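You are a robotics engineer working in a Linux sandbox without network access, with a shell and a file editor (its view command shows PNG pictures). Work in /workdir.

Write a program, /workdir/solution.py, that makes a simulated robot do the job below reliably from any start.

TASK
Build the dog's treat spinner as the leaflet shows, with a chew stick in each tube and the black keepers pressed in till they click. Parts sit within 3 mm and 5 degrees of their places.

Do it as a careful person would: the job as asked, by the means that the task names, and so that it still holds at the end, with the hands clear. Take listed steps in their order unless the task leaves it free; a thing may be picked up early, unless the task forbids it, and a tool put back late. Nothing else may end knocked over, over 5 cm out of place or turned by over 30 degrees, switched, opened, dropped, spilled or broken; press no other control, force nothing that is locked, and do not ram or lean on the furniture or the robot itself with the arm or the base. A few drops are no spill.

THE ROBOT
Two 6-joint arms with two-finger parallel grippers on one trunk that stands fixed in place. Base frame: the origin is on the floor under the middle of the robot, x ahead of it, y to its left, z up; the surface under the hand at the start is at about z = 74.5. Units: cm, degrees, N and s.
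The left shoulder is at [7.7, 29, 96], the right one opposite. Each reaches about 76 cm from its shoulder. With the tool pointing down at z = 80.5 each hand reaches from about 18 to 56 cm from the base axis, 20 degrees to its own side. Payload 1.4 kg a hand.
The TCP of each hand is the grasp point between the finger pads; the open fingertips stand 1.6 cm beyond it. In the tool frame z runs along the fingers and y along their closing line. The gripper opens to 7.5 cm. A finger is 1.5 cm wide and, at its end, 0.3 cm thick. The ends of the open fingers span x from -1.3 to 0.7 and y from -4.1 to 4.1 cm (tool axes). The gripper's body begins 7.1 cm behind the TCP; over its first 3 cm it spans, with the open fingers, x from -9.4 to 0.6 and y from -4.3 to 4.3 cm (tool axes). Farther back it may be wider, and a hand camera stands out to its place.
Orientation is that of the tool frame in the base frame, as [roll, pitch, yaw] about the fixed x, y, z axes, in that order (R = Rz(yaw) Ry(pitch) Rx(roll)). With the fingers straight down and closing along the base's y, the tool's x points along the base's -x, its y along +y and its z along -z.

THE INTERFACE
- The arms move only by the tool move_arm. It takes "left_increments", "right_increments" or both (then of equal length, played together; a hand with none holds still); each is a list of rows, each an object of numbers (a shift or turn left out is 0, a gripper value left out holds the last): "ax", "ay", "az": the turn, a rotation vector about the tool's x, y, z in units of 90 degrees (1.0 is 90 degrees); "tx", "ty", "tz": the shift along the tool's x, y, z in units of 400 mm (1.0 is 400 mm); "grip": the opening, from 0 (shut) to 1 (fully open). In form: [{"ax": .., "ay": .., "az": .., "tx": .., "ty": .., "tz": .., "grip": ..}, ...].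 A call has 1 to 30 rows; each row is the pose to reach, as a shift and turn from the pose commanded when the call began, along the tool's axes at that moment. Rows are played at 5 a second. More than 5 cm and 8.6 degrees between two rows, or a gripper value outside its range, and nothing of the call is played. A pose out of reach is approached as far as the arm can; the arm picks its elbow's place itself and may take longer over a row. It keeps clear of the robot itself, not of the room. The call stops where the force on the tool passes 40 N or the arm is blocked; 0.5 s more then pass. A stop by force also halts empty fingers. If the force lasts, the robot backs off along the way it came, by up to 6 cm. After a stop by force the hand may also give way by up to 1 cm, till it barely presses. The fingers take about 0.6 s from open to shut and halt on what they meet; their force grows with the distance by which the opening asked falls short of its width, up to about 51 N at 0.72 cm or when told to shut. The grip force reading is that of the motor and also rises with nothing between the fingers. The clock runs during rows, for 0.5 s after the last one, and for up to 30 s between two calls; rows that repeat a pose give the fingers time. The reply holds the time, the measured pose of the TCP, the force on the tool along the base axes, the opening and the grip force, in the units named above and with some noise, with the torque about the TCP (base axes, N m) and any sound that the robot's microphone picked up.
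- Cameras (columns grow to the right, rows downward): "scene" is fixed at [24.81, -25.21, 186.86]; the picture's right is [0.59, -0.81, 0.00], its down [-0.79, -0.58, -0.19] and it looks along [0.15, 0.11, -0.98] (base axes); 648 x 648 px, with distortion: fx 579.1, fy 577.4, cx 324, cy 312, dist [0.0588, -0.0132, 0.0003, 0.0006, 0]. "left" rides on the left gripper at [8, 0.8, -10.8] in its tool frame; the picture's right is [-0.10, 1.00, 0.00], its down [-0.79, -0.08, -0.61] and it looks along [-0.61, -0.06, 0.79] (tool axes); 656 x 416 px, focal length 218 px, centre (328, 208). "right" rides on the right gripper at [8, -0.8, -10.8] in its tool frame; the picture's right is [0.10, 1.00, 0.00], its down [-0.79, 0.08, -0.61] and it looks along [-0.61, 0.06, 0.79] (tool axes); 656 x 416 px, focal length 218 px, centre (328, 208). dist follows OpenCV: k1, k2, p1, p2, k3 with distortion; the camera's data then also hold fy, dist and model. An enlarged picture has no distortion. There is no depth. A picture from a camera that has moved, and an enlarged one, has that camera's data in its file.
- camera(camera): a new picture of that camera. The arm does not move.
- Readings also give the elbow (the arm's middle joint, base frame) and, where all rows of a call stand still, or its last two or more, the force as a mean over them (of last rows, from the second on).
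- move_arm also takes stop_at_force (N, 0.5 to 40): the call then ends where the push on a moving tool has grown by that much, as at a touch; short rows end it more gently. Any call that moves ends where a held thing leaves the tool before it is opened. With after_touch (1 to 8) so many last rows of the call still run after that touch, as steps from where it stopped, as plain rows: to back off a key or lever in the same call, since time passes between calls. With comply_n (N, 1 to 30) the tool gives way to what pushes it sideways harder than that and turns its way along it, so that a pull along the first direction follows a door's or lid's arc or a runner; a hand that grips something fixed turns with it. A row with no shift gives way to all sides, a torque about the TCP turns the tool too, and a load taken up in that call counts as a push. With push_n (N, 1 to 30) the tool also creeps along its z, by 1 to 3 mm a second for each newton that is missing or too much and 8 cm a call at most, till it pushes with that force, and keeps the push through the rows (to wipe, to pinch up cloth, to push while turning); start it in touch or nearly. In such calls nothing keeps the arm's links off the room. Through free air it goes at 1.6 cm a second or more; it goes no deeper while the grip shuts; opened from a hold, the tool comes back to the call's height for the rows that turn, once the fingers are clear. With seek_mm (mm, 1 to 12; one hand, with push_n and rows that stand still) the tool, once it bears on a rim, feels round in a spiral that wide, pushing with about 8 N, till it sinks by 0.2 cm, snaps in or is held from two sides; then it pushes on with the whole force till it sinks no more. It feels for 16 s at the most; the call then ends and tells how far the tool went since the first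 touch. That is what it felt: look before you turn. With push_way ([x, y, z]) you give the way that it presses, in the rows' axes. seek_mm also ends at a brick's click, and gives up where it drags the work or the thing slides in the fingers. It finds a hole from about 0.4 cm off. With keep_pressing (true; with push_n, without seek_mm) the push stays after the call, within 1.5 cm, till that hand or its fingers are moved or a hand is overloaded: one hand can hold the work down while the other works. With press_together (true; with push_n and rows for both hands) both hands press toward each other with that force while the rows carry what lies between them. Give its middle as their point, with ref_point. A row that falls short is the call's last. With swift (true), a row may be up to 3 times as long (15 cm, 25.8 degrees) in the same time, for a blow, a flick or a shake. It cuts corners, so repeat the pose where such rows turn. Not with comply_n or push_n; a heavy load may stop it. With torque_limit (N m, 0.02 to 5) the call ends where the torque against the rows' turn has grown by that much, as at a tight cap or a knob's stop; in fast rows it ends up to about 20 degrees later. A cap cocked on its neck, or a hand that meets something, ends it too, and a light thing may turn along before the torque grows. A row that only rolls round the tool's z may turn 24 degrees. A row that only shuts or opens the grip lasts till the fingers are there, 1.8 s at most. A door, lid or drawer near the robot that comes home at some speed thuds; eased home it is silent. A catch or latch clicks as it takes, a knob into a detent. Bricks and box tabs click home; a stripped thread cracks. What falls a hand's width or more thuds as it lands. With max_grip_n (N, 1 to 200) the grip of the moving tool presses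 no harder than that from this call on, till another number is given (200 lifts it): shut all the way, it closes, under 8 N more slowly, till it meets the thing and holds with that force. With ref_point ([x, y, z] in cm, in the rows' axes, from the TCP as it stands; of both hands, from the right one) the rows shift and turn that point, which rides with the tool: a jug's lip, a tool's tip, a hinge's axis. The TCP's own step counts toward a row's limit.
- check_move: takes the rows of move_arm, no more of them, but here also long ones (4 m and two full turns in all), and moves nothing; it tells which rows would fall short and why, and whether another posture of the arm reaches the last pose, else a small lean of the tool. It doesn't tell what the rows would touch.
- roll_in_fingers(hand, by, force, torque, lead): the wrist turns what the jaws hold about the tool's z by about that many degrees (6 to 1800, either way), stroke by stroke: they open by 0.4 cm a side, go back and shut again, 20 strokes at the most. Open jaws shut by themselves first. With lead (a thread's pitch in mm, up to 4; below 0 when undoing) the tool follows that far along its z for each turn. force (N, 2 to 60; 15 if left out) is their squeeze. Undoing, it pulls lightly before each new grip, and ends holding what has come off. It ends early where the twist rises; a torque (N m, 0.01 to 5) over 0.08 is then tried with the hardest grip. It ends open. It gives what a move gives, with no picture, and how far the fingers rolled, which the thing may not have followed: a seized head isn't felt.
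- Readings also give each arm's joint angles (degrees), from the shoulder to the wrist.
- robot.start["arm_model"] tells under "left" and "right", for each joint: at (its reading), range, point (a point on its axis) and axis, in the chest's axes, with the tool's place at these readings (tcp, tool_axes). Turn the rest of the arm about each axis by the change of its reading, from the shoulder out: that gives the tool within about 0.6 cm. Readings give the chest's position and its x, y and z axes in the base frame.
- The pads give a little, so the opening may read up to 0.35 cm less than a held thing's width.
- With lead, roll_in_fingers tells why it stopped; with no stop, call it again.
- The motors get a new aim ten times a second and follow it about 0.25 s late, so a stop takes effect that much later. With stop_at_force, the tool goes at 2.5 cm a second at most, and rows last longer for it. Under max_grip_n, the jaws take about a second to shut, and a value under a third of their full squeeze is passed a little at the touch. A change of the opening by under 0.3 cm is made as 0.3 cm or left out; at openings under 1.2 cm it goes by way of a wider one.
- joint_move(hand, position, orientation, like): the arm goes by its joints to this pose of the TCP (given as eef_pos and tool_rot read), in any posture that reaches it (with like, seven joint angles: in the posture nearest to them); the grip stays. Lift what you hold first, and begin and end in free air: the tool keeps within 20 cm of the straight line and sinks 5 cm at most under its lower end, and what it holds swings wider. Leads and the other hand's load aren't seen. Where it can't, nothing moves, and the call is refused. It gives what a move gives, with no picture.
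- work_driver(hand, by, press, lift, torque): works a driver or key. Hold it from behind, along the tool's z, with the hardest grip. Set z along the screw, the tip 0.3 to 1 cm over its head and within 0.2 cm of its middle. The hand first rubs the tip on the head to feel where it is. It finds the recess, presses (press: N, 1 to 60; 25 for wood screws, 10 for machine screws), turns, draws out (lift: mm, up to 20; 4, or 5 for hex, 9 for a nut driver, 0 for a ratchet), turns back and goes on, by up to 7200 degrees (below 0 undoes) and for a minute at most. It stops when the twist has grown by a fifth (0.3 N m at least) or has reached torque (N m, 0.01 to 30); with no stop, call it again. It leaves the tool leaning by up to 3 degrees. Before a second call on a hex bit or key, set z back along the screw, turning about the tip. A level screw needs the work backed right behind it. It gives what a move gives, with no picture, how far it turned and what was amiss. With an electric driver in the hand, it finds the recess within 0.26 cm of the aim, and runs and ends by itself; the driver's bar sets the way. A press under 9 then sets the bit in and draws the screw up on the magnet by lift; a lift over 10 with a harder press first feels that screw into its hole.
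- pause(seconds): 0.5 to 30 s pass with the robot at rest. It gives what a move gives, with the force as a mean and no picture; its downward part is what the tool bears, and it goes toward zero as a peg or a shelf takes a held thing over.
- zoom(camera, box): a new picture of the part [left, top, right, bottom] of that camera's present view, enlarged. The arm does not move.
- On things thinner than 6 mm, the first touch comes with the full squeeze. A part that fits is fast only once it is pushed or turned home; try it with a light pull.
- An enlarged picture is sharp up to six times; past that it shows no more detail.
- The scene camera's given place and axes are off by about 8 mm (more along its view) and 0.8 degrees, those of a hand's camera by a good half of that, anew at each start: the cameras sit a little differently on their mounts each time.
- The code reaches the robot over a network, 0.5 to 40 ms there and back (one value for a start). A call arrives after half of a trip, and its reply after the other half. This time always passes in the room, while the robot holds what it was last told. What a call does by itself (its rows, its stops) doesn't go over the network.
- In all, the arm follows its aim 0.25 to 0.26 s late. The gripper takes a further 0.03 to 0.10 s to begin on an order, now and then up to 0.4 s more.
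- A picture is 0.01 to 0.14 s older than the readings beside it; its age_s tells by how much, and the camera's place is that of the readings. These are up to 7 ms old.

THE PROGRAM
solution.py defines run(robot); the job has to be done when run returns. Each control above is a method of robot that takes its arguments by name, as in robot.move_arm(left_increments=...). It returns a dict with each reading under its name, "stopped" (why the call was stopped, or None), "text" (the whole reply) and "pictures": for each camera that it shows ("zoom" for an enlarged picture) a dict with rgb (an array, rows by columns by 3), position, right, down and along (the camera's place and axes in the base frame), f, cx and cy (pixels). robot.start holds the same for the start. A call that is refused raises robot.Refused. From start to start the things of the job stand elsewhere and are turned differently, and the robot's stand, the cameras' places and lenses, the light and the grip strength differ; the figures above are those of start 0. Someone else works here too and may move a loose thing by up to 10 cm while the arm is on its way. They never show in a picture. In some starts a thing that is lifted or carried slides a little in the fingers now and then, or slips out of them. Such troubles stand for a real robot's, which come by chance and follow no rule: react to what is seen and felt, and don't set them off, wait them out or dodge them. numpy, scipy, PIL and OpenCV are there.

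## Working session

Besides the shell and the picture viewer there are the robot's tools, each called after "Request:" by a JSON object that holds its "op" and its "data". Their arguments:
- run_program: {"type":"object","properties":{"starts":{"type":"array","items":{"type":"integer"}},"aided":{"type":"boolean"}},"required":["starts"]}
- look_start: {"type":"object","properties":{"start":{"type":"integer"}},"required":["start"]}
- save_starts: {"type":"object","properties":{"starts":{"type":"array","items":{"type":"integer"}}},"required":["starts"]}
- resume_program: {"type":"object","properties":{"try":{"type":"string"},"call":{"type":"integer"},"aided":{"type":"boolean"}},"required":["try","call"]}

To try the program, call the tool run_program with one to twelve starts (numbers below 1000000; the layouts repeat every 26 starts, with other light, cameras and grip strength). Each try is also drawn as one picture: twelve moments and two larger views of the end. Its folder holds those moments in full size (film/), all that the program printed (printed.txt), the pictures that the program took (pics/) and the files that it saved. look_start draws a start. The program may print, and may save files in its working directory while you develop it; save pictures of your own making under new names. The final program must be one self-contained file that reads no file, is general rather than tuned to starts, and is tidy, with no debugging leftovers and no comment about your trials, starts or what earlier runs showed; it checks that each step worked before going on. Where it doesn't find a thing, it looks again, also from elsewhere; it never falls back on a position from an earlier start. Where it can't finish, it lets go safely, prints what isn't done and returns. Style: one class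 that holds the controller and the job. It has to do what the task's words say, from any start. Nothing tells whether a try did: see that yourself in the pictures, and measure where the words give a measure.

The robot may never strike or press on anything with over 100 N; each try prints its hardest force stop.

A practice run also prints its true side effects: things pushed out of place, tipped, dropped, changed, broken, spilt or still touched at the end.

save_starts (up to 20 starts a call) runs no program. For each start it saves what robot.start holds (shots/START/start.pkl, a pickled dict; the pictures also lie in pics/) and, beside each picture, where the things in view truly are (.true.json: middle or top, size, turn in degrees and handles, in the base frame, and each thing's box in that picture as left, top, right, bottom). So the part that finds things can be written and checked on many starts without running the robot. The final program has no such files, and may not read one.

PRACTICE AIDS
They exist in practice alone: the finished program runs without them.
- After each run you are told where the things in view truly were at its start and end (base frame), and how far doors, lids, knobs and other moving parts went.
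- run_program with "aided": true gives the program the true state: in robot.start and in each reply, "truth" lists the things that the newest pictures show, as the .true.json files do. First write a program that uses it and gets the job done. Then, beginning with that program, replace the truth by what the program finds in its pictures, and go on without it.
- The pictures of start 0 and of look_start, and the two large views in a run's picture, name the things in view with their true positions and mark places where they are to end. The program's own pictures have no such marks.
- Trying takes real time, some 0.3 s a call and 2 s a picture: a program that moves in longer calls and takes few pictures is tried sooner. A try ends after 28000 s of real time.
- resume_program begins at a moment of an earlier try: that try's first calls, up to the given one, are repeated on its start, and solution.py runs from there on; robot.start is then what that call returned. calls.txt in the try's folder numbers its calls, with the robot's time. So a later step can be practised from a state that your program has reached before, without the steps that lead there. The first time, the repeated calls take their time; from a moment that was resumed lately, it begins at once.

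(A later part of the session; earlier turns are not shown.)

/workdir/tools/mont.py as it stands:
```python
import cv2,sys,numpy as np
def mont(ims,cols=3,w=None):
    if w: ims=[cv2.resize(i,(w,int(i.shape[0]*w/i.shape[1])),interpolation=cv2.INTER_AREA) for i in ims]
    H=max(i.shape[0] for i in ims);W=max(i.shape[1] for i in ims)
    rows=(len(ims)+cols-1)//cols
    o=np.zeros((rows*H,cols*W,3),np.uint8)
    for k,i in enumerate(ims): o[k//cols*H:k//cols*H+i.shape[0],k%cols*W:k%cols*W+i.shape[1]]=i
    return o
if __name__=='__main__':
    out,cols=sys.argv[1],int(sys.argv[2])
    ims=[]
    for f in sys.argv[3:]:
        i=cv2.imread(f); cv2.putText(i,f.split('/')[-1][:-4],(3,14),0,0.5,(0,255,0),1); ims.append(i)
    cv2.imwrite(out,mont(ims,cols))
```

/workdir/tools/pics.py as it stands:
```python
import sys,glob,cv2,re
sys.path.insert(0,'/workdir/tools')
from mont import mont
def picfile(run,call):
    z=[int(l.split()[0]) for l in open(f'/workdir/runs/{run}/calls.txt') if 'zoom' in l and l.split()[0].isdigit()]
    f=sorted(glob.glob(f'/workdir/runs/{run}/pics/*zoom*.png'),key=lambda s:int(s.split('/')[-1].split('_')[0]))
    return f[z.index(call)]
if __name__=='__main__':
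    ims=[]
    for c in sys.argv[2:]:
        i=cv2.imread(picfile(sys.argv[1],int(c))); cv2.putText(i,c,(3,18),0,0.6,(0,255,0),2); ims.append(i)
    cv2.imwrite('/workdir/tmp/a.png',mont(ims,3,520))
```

Request:
{"op": "run_program", "data": {"starts": [0,1], "aided": true}}

```text
start 0: the program ran to its end; ended at 1480 s after 1260 calls; force stops 6, the hardest at 43 N; side effects: kit spinner tube blue on the floor; picture: runs/014_start0/film.png
truly, at the start (base frame, cm): forked post middle [54.1, 8.8, 81.5], turned 98.0 degrees; forked post middle [34.3, 20.0, 76.7], turned 0.0 degrees; forked post middle [51.4, 21.4, 76.2], turned 82.0 degrees; forked post middle [53.7, 32.4, 76.2], turned -122.0 degrees; treat tube middle [44.7, -54.8, 76.4], turned -13.0 degrees; chew stick middle [38.2, -28.5, 80.1], turned -90.0 degrees; treat tube middle [53.7, -30.2, 80.0], turned -141.0 degrees; chew stick middle [38.2, -35.5, 80.1], turned -90.0 degrees; treat tube middle [52.7, -38.9, 80.0], turned 133.0 degrees; chew stick middle [38.2, -42.5, 80.1], turned -90.0 degrees; axle keeper middle [32.9, 34.9, 75.7], turned 100.0 degrees; axle keeper middle [35.6, 5.3, 76.2], turned 93.0 degrees; axle keeper middle [57.5, 12.2, 76.2], turned -69.0 degrees; axle keeper middle [38.2, 13.2, 76.6], turned -90.0 degrees; spinner base middle [50.7, -7.5, 76.4], turned -90.0 degrees; spinner work board middle [50.7, -7.5, 75.9], turned -90.0 degrees
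truly, at the end (base frame, cm): forked post middle [49.4, -25.6, 78.0], turned -90.0 degrees; forked post middle [50.6, -4.4, 82.1], turned -91.0 degrees; forked post middle [50.7, 1.8, 82.1], turned -91.0 degrees; forked post middle [50.5, -10.6, 82.1], turned -91.0 degrees; treat tube middle [50.6, -1.2, 84.6], turned 89.0 degrees; chew stick middle [38.1, -28.3, 80.1], turned -93.0 degrees; treat tube middle [50.6, -7.5, 84.6], turned -91.0 degrees; chew stick middle [38.2, -35.4, 80.1], turned -90.0 degrees; treat tube middle [7.8, -35.4, 1.9], turned -89.0 degrees; chew stick middle [38.2, -42.4, 80.1], turned -90.0 degrees; axle keeper middle [49.6, -25.1, 76.2], turned -90.0 degrees; axle keeper middle [49.2, -31.8, 76.5], turned 92.0 degrees; axle keeper middle [57.5, 12.3, 76.2], turned -69.0 degrees; axle keeper middle [43.1, -31.0, 76.5], turned 84.0 degrees; tea towel middle [25.0, 70.2, 88.2], its own corners [[8.3, 81.5, 88.0], [8.5, 81.1, 88.2], [9.2, 81.2, 88.3], [9.6, 81.2, 88.6]], 27% lying open; ironing board middle [15.0, 70.0, 43.9], turned 0.0 degrees
The post is not where it was.
The post is not where it was.
Interrupted: stopped in row 3 (right hand): the arm was blocked (hand on something outside); the commanded pose is now the measured one
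Interrupted: stopped in row 3 (right hand): the arm was blocked (hand on something outside); the commanded pose is now the measured one
Interrupted: stopped in row 3 (right hand): the arm was blocked (hand on something outside); the commanded pose is now the measured one
Interrupted: stopped in row 3 (right hand): the arm was blocked (hand on something outside); the commanded pose is now the measured one
Interrupted: stopped in row 13 (right hand): the force on the tool passed its limit at 41 N (the readings are from after the stop); the commanded pose is now the measured one
The keeper is not where it was.
Interrupted: stopped in row 3 (right hand): the arm was blocked; the commanded pose is now the measured one
Interrupted: stopped in row 3 (right hand): the arm was blocked; the commanded pose is now the measured one
Interrupted: stopped in row 4 (right hand): the force on the tool passed its limit at 42 N (the readings are from after the stop); the commanded pose is now the measured one
The keeper is not where it was.
Interrupted: stopped in row 4 (right hand): the force on the tool passed its limit at 40 N (the readings are from after the stop); the commanded pose is now the measured one
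The keeper is not where it was.
The keeper is not where it was.
Interrupted: stopped in row 2 (right hand): the force on the tool passed its limit at 41 N (the readings are from after the stop); the commanded pose is now the measured one
The keeper is not where it was.
Interrupted: stopped in row 8 (right hand): the force on the tool passed its limit at 43 N (the readings are from after the stop); the commanded pose is now the measured one
Interrupted: stopped in row 6 (right hand): the force on the tool passed its limit at 43 N (the readings are from after the stop); the commanded pose is now the measured one
The keeper is not where it was.
The keeper is not where it was.

start 1: the program ran to its end; ended at 254 s after 185 calls; force stops 0; side effects: none; picture: runs/014_start1/film.png
truly, at the start (base frame, cm): forked post middle [54.8, 40.0, 76.2], turned 49.0 degrees; forked post middle [36.7, 27.3, 77.3], turned -1.0 degrees; forked post middle [35.2, -2.3, 76.2], turned -10.0 degrees; forked post middle [48.6, 19.2, 77.0], turned 92.0 degrees; treat tube middle [50.5, -38.2, 80.0], turned -172.0 degrees; chew stick middle [38.2, -18.5, 80.1], turned -90.0 degrees; treat tube middle [44.1, -22.6, 80.0], turned 97.0 degrees; chew stick middle [38.2, -25.5, 80.1], turned -90.0 degrees; treat tube middle [41.2, -45.3, 76.4], turned 166.0 degrees; chew stick middle [38.2, -32.5, 80.1], turned -90.0 degrees; axle keeper middle [34.1, 36.6, 76.2], turned 178.0 degrees; axle keeper middle [38.4, 18.4, 76.2], turned 40.0 degrees; axle keeper middle [52.3, 34.2, 76.2], turned 105.0 degrees; axle keeper middle [36.6, 45.1, 75.8], turned 90.0 degrees; spinner work board middle [50.7, 2.5, 75.9], turned -90.0 degrees; spinner base middle [50.7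, 2.5, 76.4], turned -90.0 degrees
truly, at the end (base frame, cm): forked post middle [50.7, 5.6, 82.1], turned -90.0 degrees; forked post middle [50.7, -0.6, 82.1], turned 90.0 degrees; forked post middle [50.7, -6.8, 82.1], turned 90.0 degrees; forked post middle [48.6, 19.2, 77.0], turned 91.0 degrees; treat tube middle [50.5, -38.2, 80.0], turned -172.0 degrees; chew stick middle [38.2, -18.5, 80.1], turned -90.0 degrees; treat tube middle [44.1, -22.6, 80.0], turned 97.0 degrees; chew stick middle [38.2, -25.5, 80.1], turned -90.0 degrees; treat tube middle [41.2, -45.3, 76.4], turned 166.0 degrees; chew stick middle [38.2, -32.5, 80.1], turned -90.0 degrees; axle keeper middle [34.1, 36.6, 76.2], turned 178.0 degrees; axle keeper middle [38.4, 18.4, 76.2], turned 39.0 degrees; axle keeper middle [52.3, 34.2, 76.2], turned 105.0 degrees; axle keeper middle [36.6, 45.1, 75.8], turned 90.0 degrees
Interrupted: stopped in row 4 (left hand): the held thing left the tool; the commanded pose is now the measured one
The post is not where it was.
```

```bash
cd /workdir && grep -E "PLAN|put |sink|INSPECT| in |PRINT|TROUBLE|CRASH|END" runs/014_start0/log.txt | cut -c1-150 | head -120
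```

```text
33 PLAN post right 6.9 1.8 [ 3.43 16.27  6.11] z [ 0.64  0.09 -0.77] x [-0.76 -0.11 -0.64] [[-1.  0.  0.]]
42 put True [-0.01 -9.31  6.8 ] [0. 0. 1.] tool z [ 0.66 -0.01 -0.75]
50 sink 1.1 0.0 [-0.   -0.04  1.11] [-0.3 -0.2  1.8]
51 sink 0.61 0 [ 0.01 -0.03  0.77] [ 0.9 -0.3  0.1]
52 sink 0.27 0.1 [-0.   -0.03  0.36] [-0.6 -0.2 -0.2]
53 sink -0.14 0.0 [ 0.    0.02 -0.05] [0.1 0.2 0.4]
54 in [ 0.06  0.04 -0.09 -0.08  0.36 -0.02]
61 INSPECT post True [0.92 0.87] [[ 0.02  0.02 -0.01]] [-0.08  0.01 57.  ]
61 PLAN post left 12.3 4.0 [ 3.04 39.9   0.91] z [ 0.61 -0.48 -0.64] x [-0.5   0.4  -0.77] [[0.  0.4 0. ]]
71 put False [-4.   20.75  6.2 ] [0. 0. 1.] tool z [ 0.01 -0.64 -0.77]
79 sink 1.1 0.0 [-0.    0.05  1.24] [0.3 0.3 0.1]
80 sink 0.74 0.1 [-0.06  0.02  0.78] [-1.1 -0.1  1.4]
81 sink 0.28 0 [0.01 0.08 0.38] [ 2.1  0.7 -1.5]
85 PLAN post right 6.9 1.8 [-4.06 20.77  6.4 ] z [ 0.64  0.   -0.76] x [-0.76  0.   -0.64] [[-1.  0.  0.]]
96 put True [-0.01 -3.13  6.8 ] [0. 0. 1.] tool z [ 0.65  0.   -0.76]
104 sink 1.1 0.0 [-0.04  0.05  1.21] [-0.9  0.5  2.2]
105 sink 0.71 0 [ 0.01 -0.04  0.88] [ 0.4 -0.2  0.4]
106 sink 0.38 0.2 [-0.    0.01  0.51] [ 0.5 -0.6  0.2]
107 sink 0.01 0.2 [ 0.   -0.06  0.07] [ 0.4 -0.6  0.5]
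108 in [ 0.02 -0.03  0.06 -0.1   0.06 -0.17]
115 INSPECT post True [0.93 0.89] [[ 0.01 -0.02  0.  ]] [-0.15  0.21 57.  ]
115 PLAN post left 11.6 4.0 [-16.39  27.49   1.43] z [ 0.73 -0.   -0.68] x [-0.68 -0.01 -0.73] [[0. 0. 0.]]
125 put False [-4.   31.75  6.2 ] [0. 0. 1.] tool z [ 0.   -0.86 -0.5 ]
133 sink 1.1 0.0 [-0.03 -0.01  1.17] [-2.3 -0.3  0.6]
134 sink 0.67 0 [-0.05 -0.    0.79] [-2.1 -0.1 -0.9]
135 sink 0.29 0.0 [-0.08  0.02  0.37] [-1.3 -1.6 -0.2]
140 PLAN post left 5.7 1.8 [-4.07 31.7   6.29] z [ 0.5   0.   -0.87] x [-0.87  0.   -0.5 ] [[-1.   0.   1.5]]
PRINT The post is not where it was.
153 PLAN post left 11.0 4.0 [-2.38 31.72  2.71] z [ 0.79 -0.01 -0.62] x [-0.62 -0.   -0.79] [[0.  0.4 0. ]]
162 put True [-0.07  3.18  6.8 ] [0. 0. 1.] tool z [-0.05 -0.64 -0.77]
165 put False [-4.   26.25  6.2 ] [0. 0. 1.] tool z [-0.01 -0.64 -0.77]
173 sink 1.1 0.0 [0.01 0.05 1.11] [ 0.4 -0.1 -1.4]
174 sink 0.61 0 [0.03 0.05 0.68] [ 0.8  0.5 -0.5]
175 sink 0.18 0 [ 0.   -0.05  0.24] [-1.6  0.1 -0.2]
179 PLAN post left 5.7 1.8 [-4.02 26.22  6.32] z [ 0.5  -0.01 -0.87] x [-0.87  0.02 -0.5 ] [[-1.   0.   1.5]]
PRINT The post is not where it was.
191 PLAN post left 11.0 4.0 [-3.19 26.71  2.7 ] z [ 0.66  0.09 -0.75] x [-0.74 -0.11 -0.67] [[ 0.  -0.4  5.4]]
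200 put False [-4.   26.25  6.2 ] [0. 0. 1.] tool z [ 0.   -0.76 -0.65]
208 sink 1.1 0.0 [-0.03  0.08  1.02] [-1.6 -0.5 -0.6]
209 sink 0.52 0 [-0.    0.1   0.48] [-0.2 -0.6  0.6]
210 sink 0.05 0 [-0.03  0.15  0.07] [-2.5 -1.3  0.8]
214 PLAN post left 5.7 1.8 [-4.03 26.25  6.26] z [ 0.5   0.   -0.87] x [-0.87  0.01 -0.5 ] [[-1.   0.   1.5]]
223 put True [0.01 3.09 6.8 ] [0. 0. 1.] tool z [ 0.54 -0.   -0.84]
231 sink 1.1 0.0 [-0.08 -0.1   1.27] [ 0.5 -0.9  0.8]
232 sink 0.77 0.3 [-0.06 -0.03  0.8 ] [-4.4  3.2 -0.9]
233 sink 0.3 0 [-0.05 -0.04  0.5 ] [-0.7  0.1 -0.3]
234 sink -0.0 0.4 [-0.05 -0.13  0.13] [ 3.2 -3.6  2.2]
235 sink -0.25 0.5 [-0.08 -0.14  0.03] [ 1.3 -2.4  6.8]
236 in [-0.04 -0.09  0.1  -0.29  0.14 -0.09]
244 INSPECT post True [0.92 0.92] [[ 0.09 -0.01 -0.05]] [-0.29  0.17 57.  ]
244 PLAN post left 10.2 4.0 [ 0.77 28.88  0.92] z [ 0.03 -0.01 -1.  ] x [-0.06 -1.    0.  ] [[0.  0.4 5.4]]
254 put False [-5.52 10.47  3.1 ] [0.5  0.87 0.  ] tool z [ 0.   -0.02 -1.  ]
262 sink 0.08 0.0 [0.05 0.06 0.14] [ 2.3 -1.3  0.1]
266 PLAN post left 5.0 4.0 [-5.46 10.57  3.2 ] z [-0.38 -0.66 -0.65] x [ 0.32  0.56 -0.76] [[ 0.   0.4 -2. ]]
275 put True [-0.01  9.24  6.8 ] [0. 0. 1.] tool z [ 0.   -0.64 -0.77]
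284 sink 1.1 0.0 [-0.02 -0.    1.15] [-0.1 -0.3  0.6]
285 sink 0.65 0 [ 0.   -0.02  0.73] [-0.7  0.1 -0.3]
286 sink 0.23 0 [-0.02 -0.01  0.33] [-0.1  0.   0.2]
287 sink -0.17 0 [ 0.01  0.01 -0.04] [-0.7 -0.1  0.7]
287 in [ 0.01 -0.   -0.04  0.1   0.02 -0.06]
294 INSPECT post True [0.97 0.89] [[ 0.1  -0.04 -0.07]] [-0.45  0.21 57.  ]
294 PLAN tube right 10.4 3.8 [ -6.   -47.32   1.1 ] z [ 0.41  0.24 -0.88] x [0.08 0.95 0.3 ] [[0. 0. 3.]]
304 put False [-14.5    5.     4.75] [0. 0. 1.] tool z [ 0.    0.94 -0.34]
313 sink 0.08 0.0 [ 0.01 -0.06  0.03] [-0.8 -0.7 -0.4]
317 PLAN tube right 6.1 3.8 [-14.51   4.74   4.64] z [-0.24  0.45 -0.86] x [ 0.42 -0.75 -0.51] [[0. 0. 4.]]
326 put True [-0.01  6.15  9.3 ] [0. 0. 1.] tool z [ 0.13  0.47 -0.88]
335 sink 1.5 0.0 [0.03 0.05 1.51] [1.3 0.9 0. ]
336 sink 1.01 0 [-0.01  0.01  0.92] [3.9 1.9 0. ]
337 sink 0.42 0 [0.02 0.04 0.5 ] [1.2 0.2 0.4]
338 sink -0.0 0 [0.05 0.01 0.03] [ 3.1  1.4 -0.6]
338 in [ 0.04  0.01  0.03  0.02  0.12 -0.11]
345 INSPECT tube True [0.94 0.96] [[-0.01 -0.05  0.06]] [-0.44  0.08 57.  ]
345 PLAN tube right 5.0 3.8 [  2.96 -22.72   4.95] z [ 0.27  0.21 -0.94] x [-0.73 -0.59 -0.35] [[0. 0. 3.]]
354 put True [-0.   -0.05  9.3 ] [0. 0. 1.] tool z [-0.    0.32 -0.95]
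363 sink 1.5 0.0 [-0.02  0.02  1.3 ] [3.3 1.8 0.1]
364 sink 0.8 0 [0.04 0.01 0.77] [ 2.4  0.5 -0.1]
365 sink 0.27 0 [-0.03  0.06  0.29] [5.4 2.4 2.7]
366 sink -0.21 0 [-0.03  0.1   0.14] [2.7 0.5 4.9]
367 sink -0.25 2.8 [-0.06  0.02  0.01] [-3.  -2.4  3. ]
368 in [-0.06  0.11  0.15  0.04 -0.16  0.01]
375 INSPECT tube True [0.87 0.94] [[-0.   -0.    0.08]] [-0.39  0.09 57.  ]
375 PLAN tube right 4.7 3.8 [  1.98 -31.4    4.93] z [ 0.12 -0.13 -0.98] x [-0.67  0.72 -0.18] [[0. 0. 3.]]
384 put True [-0.01 -6.29  9.3 ] [0. 0. 1.] tool z [-0.01  0.17 -0.99]
393 sink 1.5 0.0 [-0.03  0.06  1.36] [2.1 0.8 0. ]
394 sink 0.86 0 [-0.    0.03  0.75] [ 2.8  1.2 -0.6]
395 sink 0.25 0 [-0.    0.03  0.18] [4.5 2.4 3.1]
396 sink -0.25 0 [ 0.02 -0.03  0.08] [3.7 2.7 8.5]
396 in [ 0.03 -0.03  0.08  0.11 -0.34  0.01]
403 INSPECT tube True [0.92 0.92] [[0.03 0.03 0.02]] [-0.47  0.16 57.  ]
403 PLAN keeper right 5.4 4.0 [-15.12  12.75   0.9 ] z [ 0.15 -0.22 -0.96] x [-0.54  0.8  -0.27] [[0.  0.5 0.8]]
412 put True [-0.03 -9.38 13.2 ] [0. 0. 1.] tool z [-0.    0.96 -0.27]
420 sink 0.5 0.0 [-0.03  0.09  0.56] [1.  0.7 0.8]
421 sink 0.06 0 [-0.04  0.05  0.15] [-1.2  0.4  1.4]
431 EXTRA stopped in row 3 (right hand): the arm was blocked (hand on something outside); the commanded pose is now the measured one
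PRINT Interrupted: stopped in row 3 (right hand): the arm was blocked (hand on something outside); the commanded pose is now the measured one
431 TROUBLE stopped in row 3 (right hand): the arm was blocked (hand on something outside); the commanded pose is now the measured one
432 put True [-0.04 -9.37 13.2 ] [0. 0. 1.] tool z [-0.    0.96 -0.28]
440 sink 0.5 0.0 [0.05 0.12 1.53] [-0.9 -1.3  2.8]
441 sink 1.03 2.8 [-0.03  0.2   1.5 ] [-1.9 -1.7  2.4]
442 sink 1.0 3.8 [-0.12  0.22  1.46] [ 0.8 -2.2  5. ]
443 sink 0.96 4.9 [-0.19  0.23  1.38] [ 1.  -0.6  6.1]
444 sink 0.88 5.8 [-0.18  0.24  1.33] [ 2.5 -1.8  6.8]
445 sink 0.83 6.8 [-0.18  0.27  1.28] [ 1.7 -3.2  7.7]
446 sink 0.78 7.8 [-0.18  0.27  1.22] [ 2.2 -4.4 10. ]
447 sink 0.72 8.8 [-0.19  0.31  1.17] [-1.6 -1.  10.4]
454 sink 0.5 0.0 [0.12 0.09 1.51] [-1.8 -1.6  4. ]
455 sink 1.01 2.7 [0.14 0.15 1.5 ] [-0.9 -2.   3.7]
456 sink 1.0 3.8 [0.15 0.18 1.41] [ 2.1 -2.4  4.4]
457 sink 0.91 4.7 [0.1  0.22 1.32] [-1.9 -1.3  7.2]
458 sink 0.82 5.6 [0.05 0.22 1.26] [ 0.2 -2.8  7.3]
459 sink 0.76 6.6 [0.1  0.19 1.22] [ 0.3 -2.2  9.4]
460 sink 0.72 7.6 [0.11 0.16 1.15] [-3.5 -0.6 10.6]
461 sink 0.65 8.6 [0.08 0.2  1.13] [-0.6 -2.5 11.7]
468 sink 0.5 0.0 [0.15 0.12 1.52] [ 0.7 -3.4  3.5]
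469 sink 1.02 2.8 [0.12 0.24 1.46] [-2.1 -1.2  5.4]
470 sink 0.96 3.8 [0.14 0.25 1.4 ] [-0.4 -2.7  5.7]
471 sink 0.9 4.7 [0.14 0.26 1.34] [ 1.6 -2.5  7.9]
472 sink 0.84 5.7 [0.16 0.28 1.28] [ 1.7 -3.2  9. ]
473 sink 0.78 6.7 [0.19 0.25 1.24] [-3.4 -0.4  9.7]
474 sink 0.74 7.7 [0.18 0.27 1.19] [-3.2 -0.9 11.7]
```

```bash
cd /workdir && grep -E "PLAN|put |sink|INSPECT| in |PRINT|TROUBLE|CRASH|END|EXTRA" runs/014_start1/log.txt | cut -c1-150 | head -70; tail -5 runs/014_start1/log.txt
```

```text
33 PLAN post right 4.5 4.0 [-15.54  -4.84   0.9 ] z [ 0.71 -0.29 -0.64] x [-0.59  0.23 -0.77] [[0.  0.4 0. ]]
42 put True [ 0.02 -9.31  6.8 ] [0. 0. 1.] tool z [-0.01  0.64 -0.77]
50 sink 1.1 0.0 [-0.03 -0.07  1.21] [-2.8 -0.1 -0.3]
51 sink 0.71 0 [-0.05 -0.03  0.81] [ 0.6  0.7 -0.3]
52 sink 0.31 0 [-0.08  0.05  0.43] [ 0.  -0.2  0.1]
53 sink -0.07 0 [-0.08  0.12  0.02] [0.2 0.1 0. ]
53 in [-0.09  0.11  0.02  0.04 -0.09  0.08]
60 INSPECT post True [0.88 0.86] [[ 0.07  0.02 -0.05]] [-0.2  -0.19 57.  ]
60 PLAN post left 10.7 4.0 [-14.06  24.82   1.81] z [ 0.45 -0.23 -0.86] x [-0.77  0.4  -0.5 ] [[0.  0.  4.2]]
70 put False [-4.   37.25  6.2 ] [0. 0. 1.] tool z [-0.    0.87 -0.5 ]
78 sink 1.1 0.0 [-0.  -0.1  1.1] [-1.7  0.5 -0.7]
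79 sink 0.6 0 [ 0.06 -0.07  0.59] [-0.1  0.   0.8]
80 sink 0.09 0 [ 0.07 -0.08  0.16] [-0.3  0.4  0.1]
84 PLAN post left 5.4 1.8 [-3.94 37.29  6.19] z [ 0.35 -0.   -0.94] x [-0.94  0.   -0.35] [[1.  0.  1.5]]
93 put True [ 0.  -3.1  6.8] [0. 0. 1.] tool z [ 0.35  0.   -0.94]
101 sink 1.1 0.0 [ 0.02 -0.13  1.22] [ 1.2 -0.2 -0.2]
102 sink 0.72 0 [-0.01 -0.14  0.86] [ 1.5 -1.5 -0.3]
103 sink 0.36 0.1 [-0.02 -0.19  0.34] [ 2.1 -1.4 -0.4]
104 sink -0.16 0 [ 0.03 -0.09 -0.03] [ 0.4 -0.5  0.1]
104 in [ 0.06 -0.08 -0.04 -0.03  0.21  0.1 ]
112 INSPECT post True [0.91 0.93] [[-0.01  0.03 -0.07]] [-0.04 -0.02 57.  ]
112 PLAN post left 5.2 4.0 [-2.11 16.7   1.66] z [ 0.5   0.01 -0.87] x [-0.87 -0.02 -0.5 ] [[0.  0.  5.4]]
116 PLAN post left 9.1 4.0 [ 4.16 37.55  0.88] z [ 0.25  0.22 -0.94] x [-0.74 -0.58 -0.33] [[0.  0.4 0. ]]
125 put False [-5.5   4.49  3.1 ] [0.5  0.87 0.  ] tool z [ 0.17  0.29 -0.94]
133 sink 0.08 0.0 [ 0.02 -0.03  0.14] [ 0.6  0.4 -0.1]
137 PLAN post left 4.6 4.0 [-5.45  4.4   3.15] z [-0.32 -0.56 -0.77] x [ 0.38  0.67 -0.64] [[0.  0.4 0. ]]
144 EXTRA stopped in row 4 (left hand): the held thing left the tool; the commanded pose is now the measured one
PRINT Interrupted: stopped in row 4 (left hand): the held thing left the tool; the commanded pose is now the measured one
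144 TROUBLE stopped in row 4 (left hand): the held thing left the tool; the commanded pose is now the measured one
PRINT The post is not where it was.
155 PLAN post left 4.6 4.0 [-5.18  4.3   3.1 ] z [-0.31 -0.57 -0.76] x [ 0.38  0.66 -0.65] [[0.  0.4 0. ]]
165 put True [-0.02  3.09  6.8 ] [0. 0. 1.] tool z [-0.01 -0.76 -0.64]
174 sink 1.1 0.0 [0.01 0.03 1.09] [-1.  -0.1  0.1]
175 sink 0.59 0 [-0.04  0.    0.6 ] [-4.4 -0.2  1.1]
176 sink 0.1 0 [ 0.02 -0.03  0.13] [-2.3  0.6 -0.1]
177 sink -0.25 0 [-0.02 -0.11 -0.11] [-0.8  1.8  2.2]
177 in [-0.01 -0.12 -0.11  0.08  0.11 -0.02]
184 INSPECT post True [0.96 0.86] [[ 0.07 -0.09 -0.05]] [-0.11  0.33 57.  ]
185 END cpu 41.670985547
182   drive l 18 t250 [-4.58  7.84 16.01] err [-0.01  0.16  0.18 -0.33  0.03  0.02] F [0.3 0.1 0.9]
184 track post 0.89 [ 0.07 -0.09 -0.05 -0.33 -0.11 -0.19]
184 INSPECT post True [0.96 0.86] [[ 0.07 -0.09 -0.05]] [-0.11  0.33 57.  ]
185   drive l 18 t254 [-19.27  50.6   40.92] err [ 0.17 -0.   -0.08 -0.39 -0.08 -0.19] F [1.  0.3 0.9]
185 END cpu 41.670985547
```

```bash
cd /workdir && awk '$1>=413 && $1<=439' runs/014_start0/log.txt | cut -c1-150; grep -c click runs/014_start0/log.txt;  grep -E "press|EXTRA|PLAN|put " runs/014_start0/log.txt | awk '$1>475' | cut -c1-130 | head -60; python3 tools/pics.py 014_start0 402 403 417 418 433 434
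```

```text
413   drive r 23 t518 [ -0.16 -11.41  17.34] err [-0.03 -0.14 -0.01 -0.09 -0.25 -0.  ] F [-2.1  0.4  0.9]
415 hold [0.94 0.9 ] 0.89 [ 0.01 -0.01  0.   -0.1   0.28 -0.09]
416   drive r 6 t520 [ -0.13 -11.02  15.55] err [-0.09 -0.1  -0.04  0.01 -0.09 -0.18] F [ 0.1 -1.  -0.4]
418 hold [0.93 0.91] 0.89 [ 0.01 -0.   -0.01 -0.06  0.7  -0.06]
419   drive r 2 t521 [ -0.13 -10.98  15.41] err [-0.1  -0.09 -0.01  0.17 -0.14 -0.06] F [ 2.4 -1.3 -0.5]
420   drive r 2 t522 [ -0.08 -10.8   14.69] err [-0.04  0.08  0.08  0.08 -0.37 -0.01] F [1.  0.7 0.8]
420 sink 0.5 0.0 [-0.03  0.09  0.56] [1.  0.7 0.8]
421   drive r 1 t522 [ -0.08 -10.85  14.28] err [-0.05  0.04  0.1   0.06 -0.2  -0.01] F [-1.2  0.4  1.4]
421 sink 0.06 0 [-0.04  0.05  0.15] [-1.2  0.4  1.4]
422   drive r 4 t524 [ -0.03 -10.79  14.19] err [ 0.38  0.11  1.12  2.74  0.39 -0.95] F [-1.5  0.9  5. ]
422 press 4 [ 0.03  0.06 -0.11] [-1.5  0.9  5. ] 0
423   drive r 3 t525 [ -0.13 -10.78  14.03] err [ 0.48  0.13  1.99  5.14  0.48 -2.07] F [ 3.5 -2.7  6.2]
423 press 7 [-0.05  0.06 -0.27] [ 3.5 -2.7  6.2] 0
424   drive r 3 t526 [ -0.14 -10.77  13.9 ] err [ 0.76  0.25  2.93  7.25  0.48 -3.06] F [ 3.  -1.8 11.3]
424 press 10 [-0.06  0.07 -0.4 ] [ 3.  -1.8 11.3] 0
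425   drive r 3 t527 [ -0.15 -10.77  13.78] err [ 0.98  0.38  3.85  9.73  0.89 -3.99] F [ 1.2 -1.  14.8]
425 press 13 [-0.07  0.07 -0.53] [ 1.2 -1.  14.8] 0
426 EXTRA heard: snap
426   drive r 3 t528 [ -0.19 -10.79  13.59] err [ 1.14  0.53  4.69 11.85  1.07 -4.77] F [-1.5  0.9 17.4]
426 press 16 [-0.11  0.04 -0.72] [-1.5  0.9 17.4] 0
427   drive r 3 t529 [ -0.17 -10.83  13.45] err [ 1.4   0.73  5.64 14.32  1.52 -5.59] F [-3.2 -0.1 19.9]
427 press 19 [-0.1   0.   -0.86] [-3.2 -0.1 19.9] 0
428   drive r 3 t530 [ -0.19 -10.87  13.34] err [ 1.54  0.97  6.56 16.61  1.85 -6.57] F [-2.4  0.1 25.6]
428 press 22 [-0.12 -0.04 -0.97] [-2.4  0.1 25.6] 0
429   drive r 3 t532 [ -0.28 -10.88  13.18] err [ 1.64  1.28  7.4  18.89  2.3  -7.38] F [ 0.1 -0.7 27.2]
429 press 25 [-0.21 -0.05 -1.13] [ 0.1 -0.7 27.2] 0
430   drive r 3 t533 [ -0.36 -10.92  12.99] err [ 1.8   1.55  8.23 21.19  2.69 -8.25] F [ 1.2 -1.2 31.2]
430 press 28 [-0.3  -0.09 -1.33] [ 1.2 -1.2 31.2] 0
431 EXTRA stopped in row 3 (right hand): the arm was blocked (hand on something outside); the commanded pose is now the measured one
431 TROUBLE stopped in row 3 (right hand): the arm was blocked (hand on something outside); the commanded pose is now the measured one
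432 put True [-0.04 -9.37 13.2 ] [0. 0. 1.] tool z [-0.    0.96 -0.28]
433   drive r 2 t536 [ -0.44 -10.84  14.55] err [-0.4   0.07 -2.56 -5.22 -1.68  2.19] F [ 3.   0.4 -5.1]
435 hold [0.93 0.93] 0.85 [ 0.05  0.    0.   -0.33  2.24  0.49]
436   drive r 4 t538 [ -0.29 -10.88  15.77] err [-0.24 -0.01  0.14 -1.37  0.48  0.79] F [-1.7  1.4 -1.2]
438 hold [0.95 0.92] 0.86 [ 0.    0.   -0.   -0.14  0.75  0.05]
439   drive r 2 t539 [ -0.12 -10.77  15.79] err [-0.08  0.09  0.35  0.19  0.98 -0.25] F [-1.5  0.  -0.2]
0
485 press 4 [-0.06  0.   -0.38] [-2.1  1.8  1.6] 0
486 press 7 [-0.16  0.05 -0.6 ] [-4.   1.1  8. ] 0
487 press 10 [-0.15  0.05 -0.71] [ 2.5 -2.3  9.8] 0
488 press 13 [-0.14 -0.   -0.79] [ 1.  -0.8 13.7] 0
489 press 16 [-0.15 -0.03 -0.9 ] [-1.9  1.1 17.8] 0
490 press 19 [-0.19 -0.02 -1.04] [-1.1  0.9 22.6] 0
491 press 22 [-0.23  0.02 -1.12] [-1.4 -0.5 24.1] 0
492 press 25 [-0.33  0.06 -1.29] [ 0.5 -2.5 27. ] 0
493 press 28 [-0.39  0.05 -1.47] [ 1.3 -1.4 30.6] 0
494 EXTRA stopped in row 3 (right hand): the arm was blocked (hand on something outside); the commanded pose is now the measured o
495 put True [-0.08 -9.26 13.2 ] [0. 0. 1.] tool z [-0.01  0.96 -0.28]
507 press 4 [-0.11  0.07 -0.28] [-0.4  0.8 -0.7] 0
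508 press 7 [-0.19  0.1  -0.56] [ 2.4 -1.4  3.3] 0
509 press 10 [-0.25  0.1  -0.73] [ 4.  -2.4  7.4] 0
510 press 13 [-0.23  0.08 -0.85] [ 3.  -3.  11.3] 0
511 press 16 [-0.15  0.07 -1.  ] [ 1.  -1.2 15.7] 0
512 press 19 [-0.1   0.08 -1.09] [ 1.1 -1.4 18. ] 0
513 press 22 [-0.05  0.08 -1.21] [ 1.8 -2.  22.8] 0
514 press 25 [-0.1   0.12 -1.36] [ 2.  -3.7 24.8] 0
515 press 28 [-0.16  0.09 -1.51] [-0.2 -2.2 29.1] 0
516 EXTRA stopped in row 3 (right hand): the arm was blocked (hand on something outside); the commanded pose is now the measured o
517 put True [-0.28 -9.32 13.2 ] [0. 0. 1.] tool z [-0.01  0.95 -0.31]
532 press 4 [-0.28 -0.05  0.14] [-1.3  0.  -1.3] 0
533 press 7 [-0.63 -0.16 -0.31] [ 3.6 -1.5  0.3] 0
534 press 10 [-0.9  -0.23 -0.48] [-1.  -1.3  5.5] 0
535 press 13 [-1.05 -0.27 -0.61] [-1.5  1.4  8. ] 0
536 press 16 [-1.11 -0.3  -0.71] [ 1.9 -1.9 11.2] 0
537 press 19 [-1.2  -0.36 -0.84] [ 2.6 -1.8 16.4] 0
538 press 22 [-1.21 -0.34 -0.9 ] [ 2.7  0.4 18.5] 0
539 press 25 [-1.3  -0.36 -1.01] [ 0.9 -0.6 22.1] 0
540 press 28 [-1.41 -0.39 -1.18] [ 1.8  0.5 24.4] 0
541 press 31 [-1.45 -0.38 -1.26] [ 2.9 -1.6 27.7] 0
542 EXTRA stopped in row 3 (right hand): the arm was blocked (hand on something outside); the commanded pose is now the measured o
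543 put True [-0.32 -9.41 13.2 ] [0. 0. 1.] tool z [-0.01  0.93 -0.36]
658 press 4 [ 0.24  0.07 -0.81] [ 2.6 -1.3 -1.9] 0
659 press 7 [ 0.67 -0.21 -2.  ] [-3.2  0.1  1.8] 0
660 press 10 [ 0.85 -0.77 -2.54] [-2.2 -1.9  7.1] 0
661 press 13 [ 0.96 -1.25 -2.72] [-1.9 -0.4 11.7] 0
662 press 16 [ 1.04 -1.87 -2.88] [-0.4 -1.6 13.6] 0
663 press 19 [ 1.39 -2.97 -3.24] [ 1.  -3.5 16.8] 0
664 press 22 [ 0.3  -6.03 -8.92] [-4.7  1.5  0.2] 0
665 press 25 [ -1.61  -9.6  -13.33] [2.2 3.9 8.1] 0
666 EXTRA stopped in row 13 (right hand): the force on the tool passed its limit at 41 N (the readings are from after the stop); t
674 PLAN keeper right 5.6 4.0 [-17.84  42.42   0.35] z [ 0.23  0.78 -0.58] x [ 0.03 -0.6  -0.8 ] [[0.  0.5 0.8]]
683 put True [-0.32 -9.46 13.2 ] [0. 0. 1.] tool z [-0.04  0.32 -0.95]
694 press 4 [-0.04 -0.52 -0.59] [ 4.6 -0.5 -1.1] 0
695 press 7 [-0.13 -1.46 -1.66] [1.2 0.  0.3] 0
696 press 10 [-0.21 -2.8  -3.  ] [ 0.   0.3 -0.3] 0
697 press 13 [-0.2  -4.6  -4.77] [-2.6 -0.4  0.5] 0
698 press 16 [-0.23 -6.91 -6.95] [-0.9  1.1 -0.2] 0
699 press 19 [-0.25 -9.71 -9.46] [-1.8  0.7  0. ] 0
700 press 22 [ -0.26 -13.02 -12.31] [-2.1  0.8  0.5] 0
701 press 25 [ -0.25 -13.81 -12.97] [-2.2  1.9 23.4] 0
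702 press 28 [ -0.29 -13.99 -13.1 ] [-0.4  2.8 27.7] 0
703 press 31 [ -0.41 -14.04 -13.27] [-0.3  3.1 29.9] 0
704 press 34 [ -0.43 -14.93 -13.99] [-0.9  0.  29.5] 0
705 press 37 [ -0.63 -15.17 -14.49] [-1.5  4.3 33.6] 0
756 PLAN keeper right 4.9 4.0 [ -0.33 -24.53   0.95] z [ 0.01  0.42 -0.91] x [ 0.01 -0.91 -0.42] [[0.   0.25 0.8 ]]
765 put True [-0.26 -9.39 13.2 ] [0. 0. 1.] tool z [ 0.01  0.91 -0.42]
776 press 4 [-0.1  -0.27 -1.23] [-1.   0.4 -0.1] 0Traceback (most recent call last):
  File "/workdir/tools/pics.py", line 11, in <module>
    i=cv2.imread(picfile(sys.argv[1],int(c))); cv2.putText(i,c,(3,18),0,0.6,(0,255,0),2); ims.append(i)
                 ~~~~~~~^^^^^^^^^^^^^^^^^^^^
  File "/workdir/tools/pics.py", line 7, in picfile
    return f[z.index(call)]
             ~~~~~~~^^^^^^
ValueError: 433 is not in list
```

View /workdir/tmp/a.png

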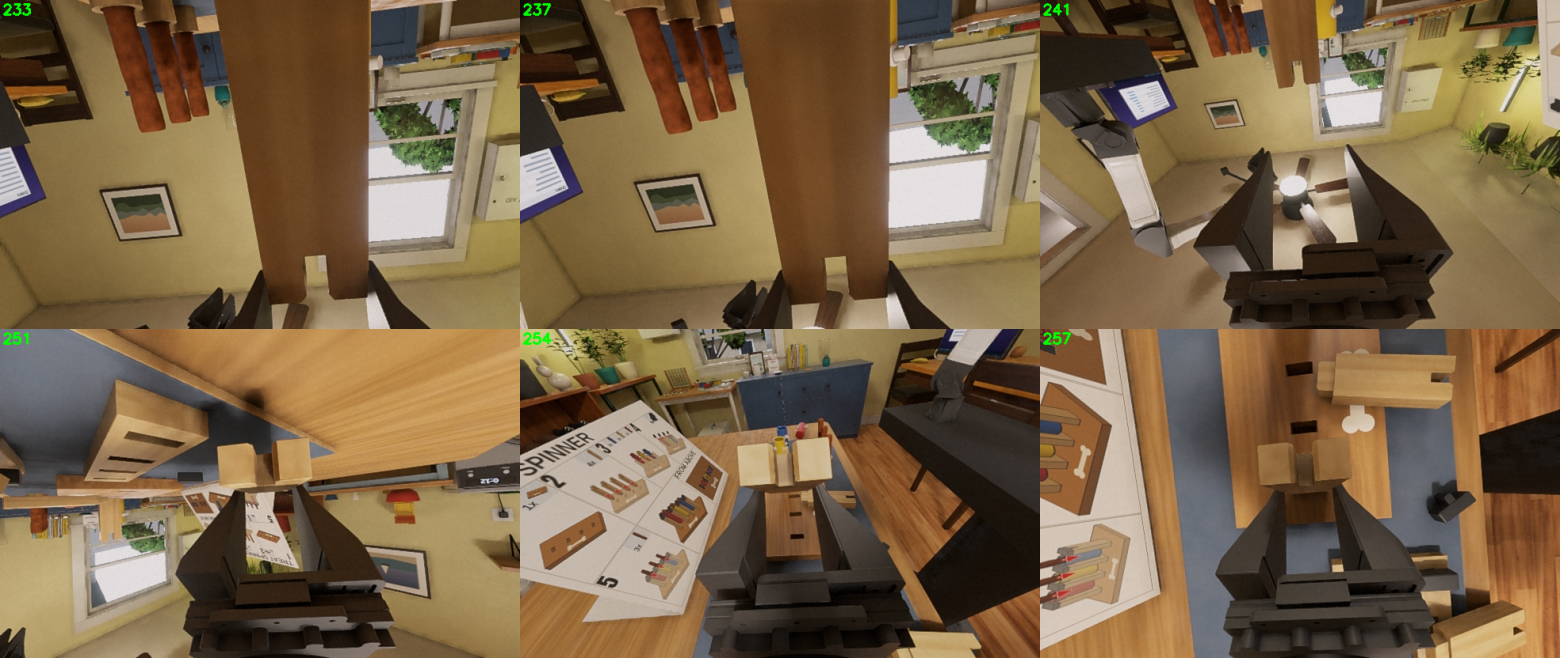

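```bash
cd /workdir && awk '$1>=135 && $1<=143' runs/014_start0/log.txt | cut -c1-150;  awk '$1>=175 && $1<=182' runs/014_start0/log.txt | cut -c1-150; awk '$1>=112 && $1<=116' runs/014_start1/log.txt | cut -c1-150; grep -E "^33 " runs/014_start1/log.txt | head -8; head -c 600 <<< "$(grep -E '^(141|142) ' runs/014_start0/calls.txt)"
```

```text
135   drive l 1 t182 [-4.04 32.59  7.12] err [-0.04  0.03  0.09 -0.16  0.19  0.12] F [-1.3 -1.6 -0.2]
135 sink 0.29 0.0 [-0.08  0.02  0.37] [-1.3 -1.6 -0.2]
136   drive l 1 t182 [-4.03 32.6   7.15] err [ 0.01  0.01  0.03  0.1  -0.    0.  ] F [-1.1 -0.3 -1. ]
137   grip 6.0 6.02 0.0 F [1.  0.9 0.1]
138   drive l 4 t185 [-4.01 32.6  10.6 ] err [ 0.01  0.01 -0.05 -0.1   0.    0.  ] F [1.3 1.2 0.2]
140 track post 0.82 [-0.03 -0.1  -0.31  0.13 -0.31 -0.15]
140 PLAN post left 5.7 1.8 [-4.07 31.7   6.29] z [ 0.5   0.   -0.87] x [-0.87  0.   -0.5 ] [[-1.   0.   1.5]]
142   drive l 34 t194 [-5.64 31.54 12.25] err [-0.12 -0.24  0.05  0.    0.25 -0.02] F [-2.6  0.6 -1.1]
175   drive l 1 t233 [-3.97 27.28  7.08] err [ 0.03 -0.06  0.06  0.08  0.14 -0.17] F [-1.6  0.1 -0.2]
175 sink 0.18 0 [ 0.   -0.05  0.24] [-1.6  0.1 -0.2]
176   grip 6.0 6.0 0.0 F [1.  0.6 0. ]
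177   drive l 4 t236 [-4.11 27.3  10.37] err [-0.07  0.04 -0.13 -0.   -0.07  0.17] F [-0.1  0.8 -1.1]
179 track post 0.88 [-0.04  0.02 -0.12  0.04 -0.2  -0.91]
179 PLAN post left 5.7 1.8 [-4.02 26.22  6.32] z [ 0.5  -0.01 -0.87] x [-0.87  0.02 -0.5 ] [[-1.   0.   1.5]]
180   drive l 21 t242 [-5.67 26.26 12.08] err [-0.22 -0.03 -0.07 -0.25  0.47 -0.09] F [ 1.6 -0.5 -0.3]
182 track post 0.18 [-0.22 -0.15 -0.1  -1.93 -0.22  0.8 ]
182 track post 0.22 [ 0.2   0.15  1.21  0.22 12.67 10.37]
112 track post 0.91 [-0.01  0.03 -0.07  0.02 -0.04 -0.2 ]
112 INSPECT post True [0.91 0.93] [[-0.01  0.03 -0.07]] [-0.04 -0.02 57.  ]
112 PLAN post left 5.2 4.0 [-2.11 16.7   1.66] z [ 0.5   0.01 -0.87] x [-0.87 -0.02 -0.5 ] [[0.  0.  5.4]]
113   drive r 20 t153 [-18.82 -55.29  40.4 ] err [ 0.02 -0.09  0.22  0.08 -0.08  0.16] F [ 0.6 -0.2  1.3]
114   drive l 18 t157 [-8.03 16.57  5.99] err [-0.03  0.01 -0.06 -0.08  0.1  -0.16] F [-0.6 -0.1  1.1]
116 track post 0.41 [ 0.08  0.13 -0.07 -0.   -0.1   0.14]
116 track post 0.89 [ 0.04  0.01  0.06 28.66  0.13  0.16]
116 PLAN post left 9.1 4.0 [ 4.16 37.55  0.88] z [ 0.25  0.22 -0.94] x [-0.74 -0.58 -0.33] [[0.  0.4 0. ]]
33 post wood 0.72 [ 4.  37.4  0.8] 0.84 [ 4.16 37.55  0.88] [ 0.01  1.   -0.01]
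33 post wood 0.66 [-14.   25.    2.4] 0.87 [-14.06  24.82   1.81] [ 0.    1.   -0.01]
33 post wood 0.66 [-15.6  -5.    0.8] 0.93 [-15.54  -4.84   0.9 ] [ 0.01  1.   -0.01]
33 post wood 0.63 [-2.  16.6  1.6] 0.55 [-2.11 16.7   1.66] [0. 1. 0.]
33 post wood 0.6 [-12.4  35.    0.8] 0.09 [-12.55  34.96   0.22] [-0.04  1.   -0.03]
33 post wood 0.58 [-4.  32.2  2.4] 0.05 [-4.06 31.98  1.42] [0.01 1.   0.08]
33 post wood 0.58 [-4.  25.4  2.4] 0.0 [-4.07 26.04  1.33] [-0.14  0.98  0.14]
33 post wood 0.57 [-19.6 -43.8   0.8] 0.18 [-20.55 -44.56   0.8 ] [-0.89 -0.43  0.16]
141 193.2 s move_arm
142 194.5 s move_arm
```

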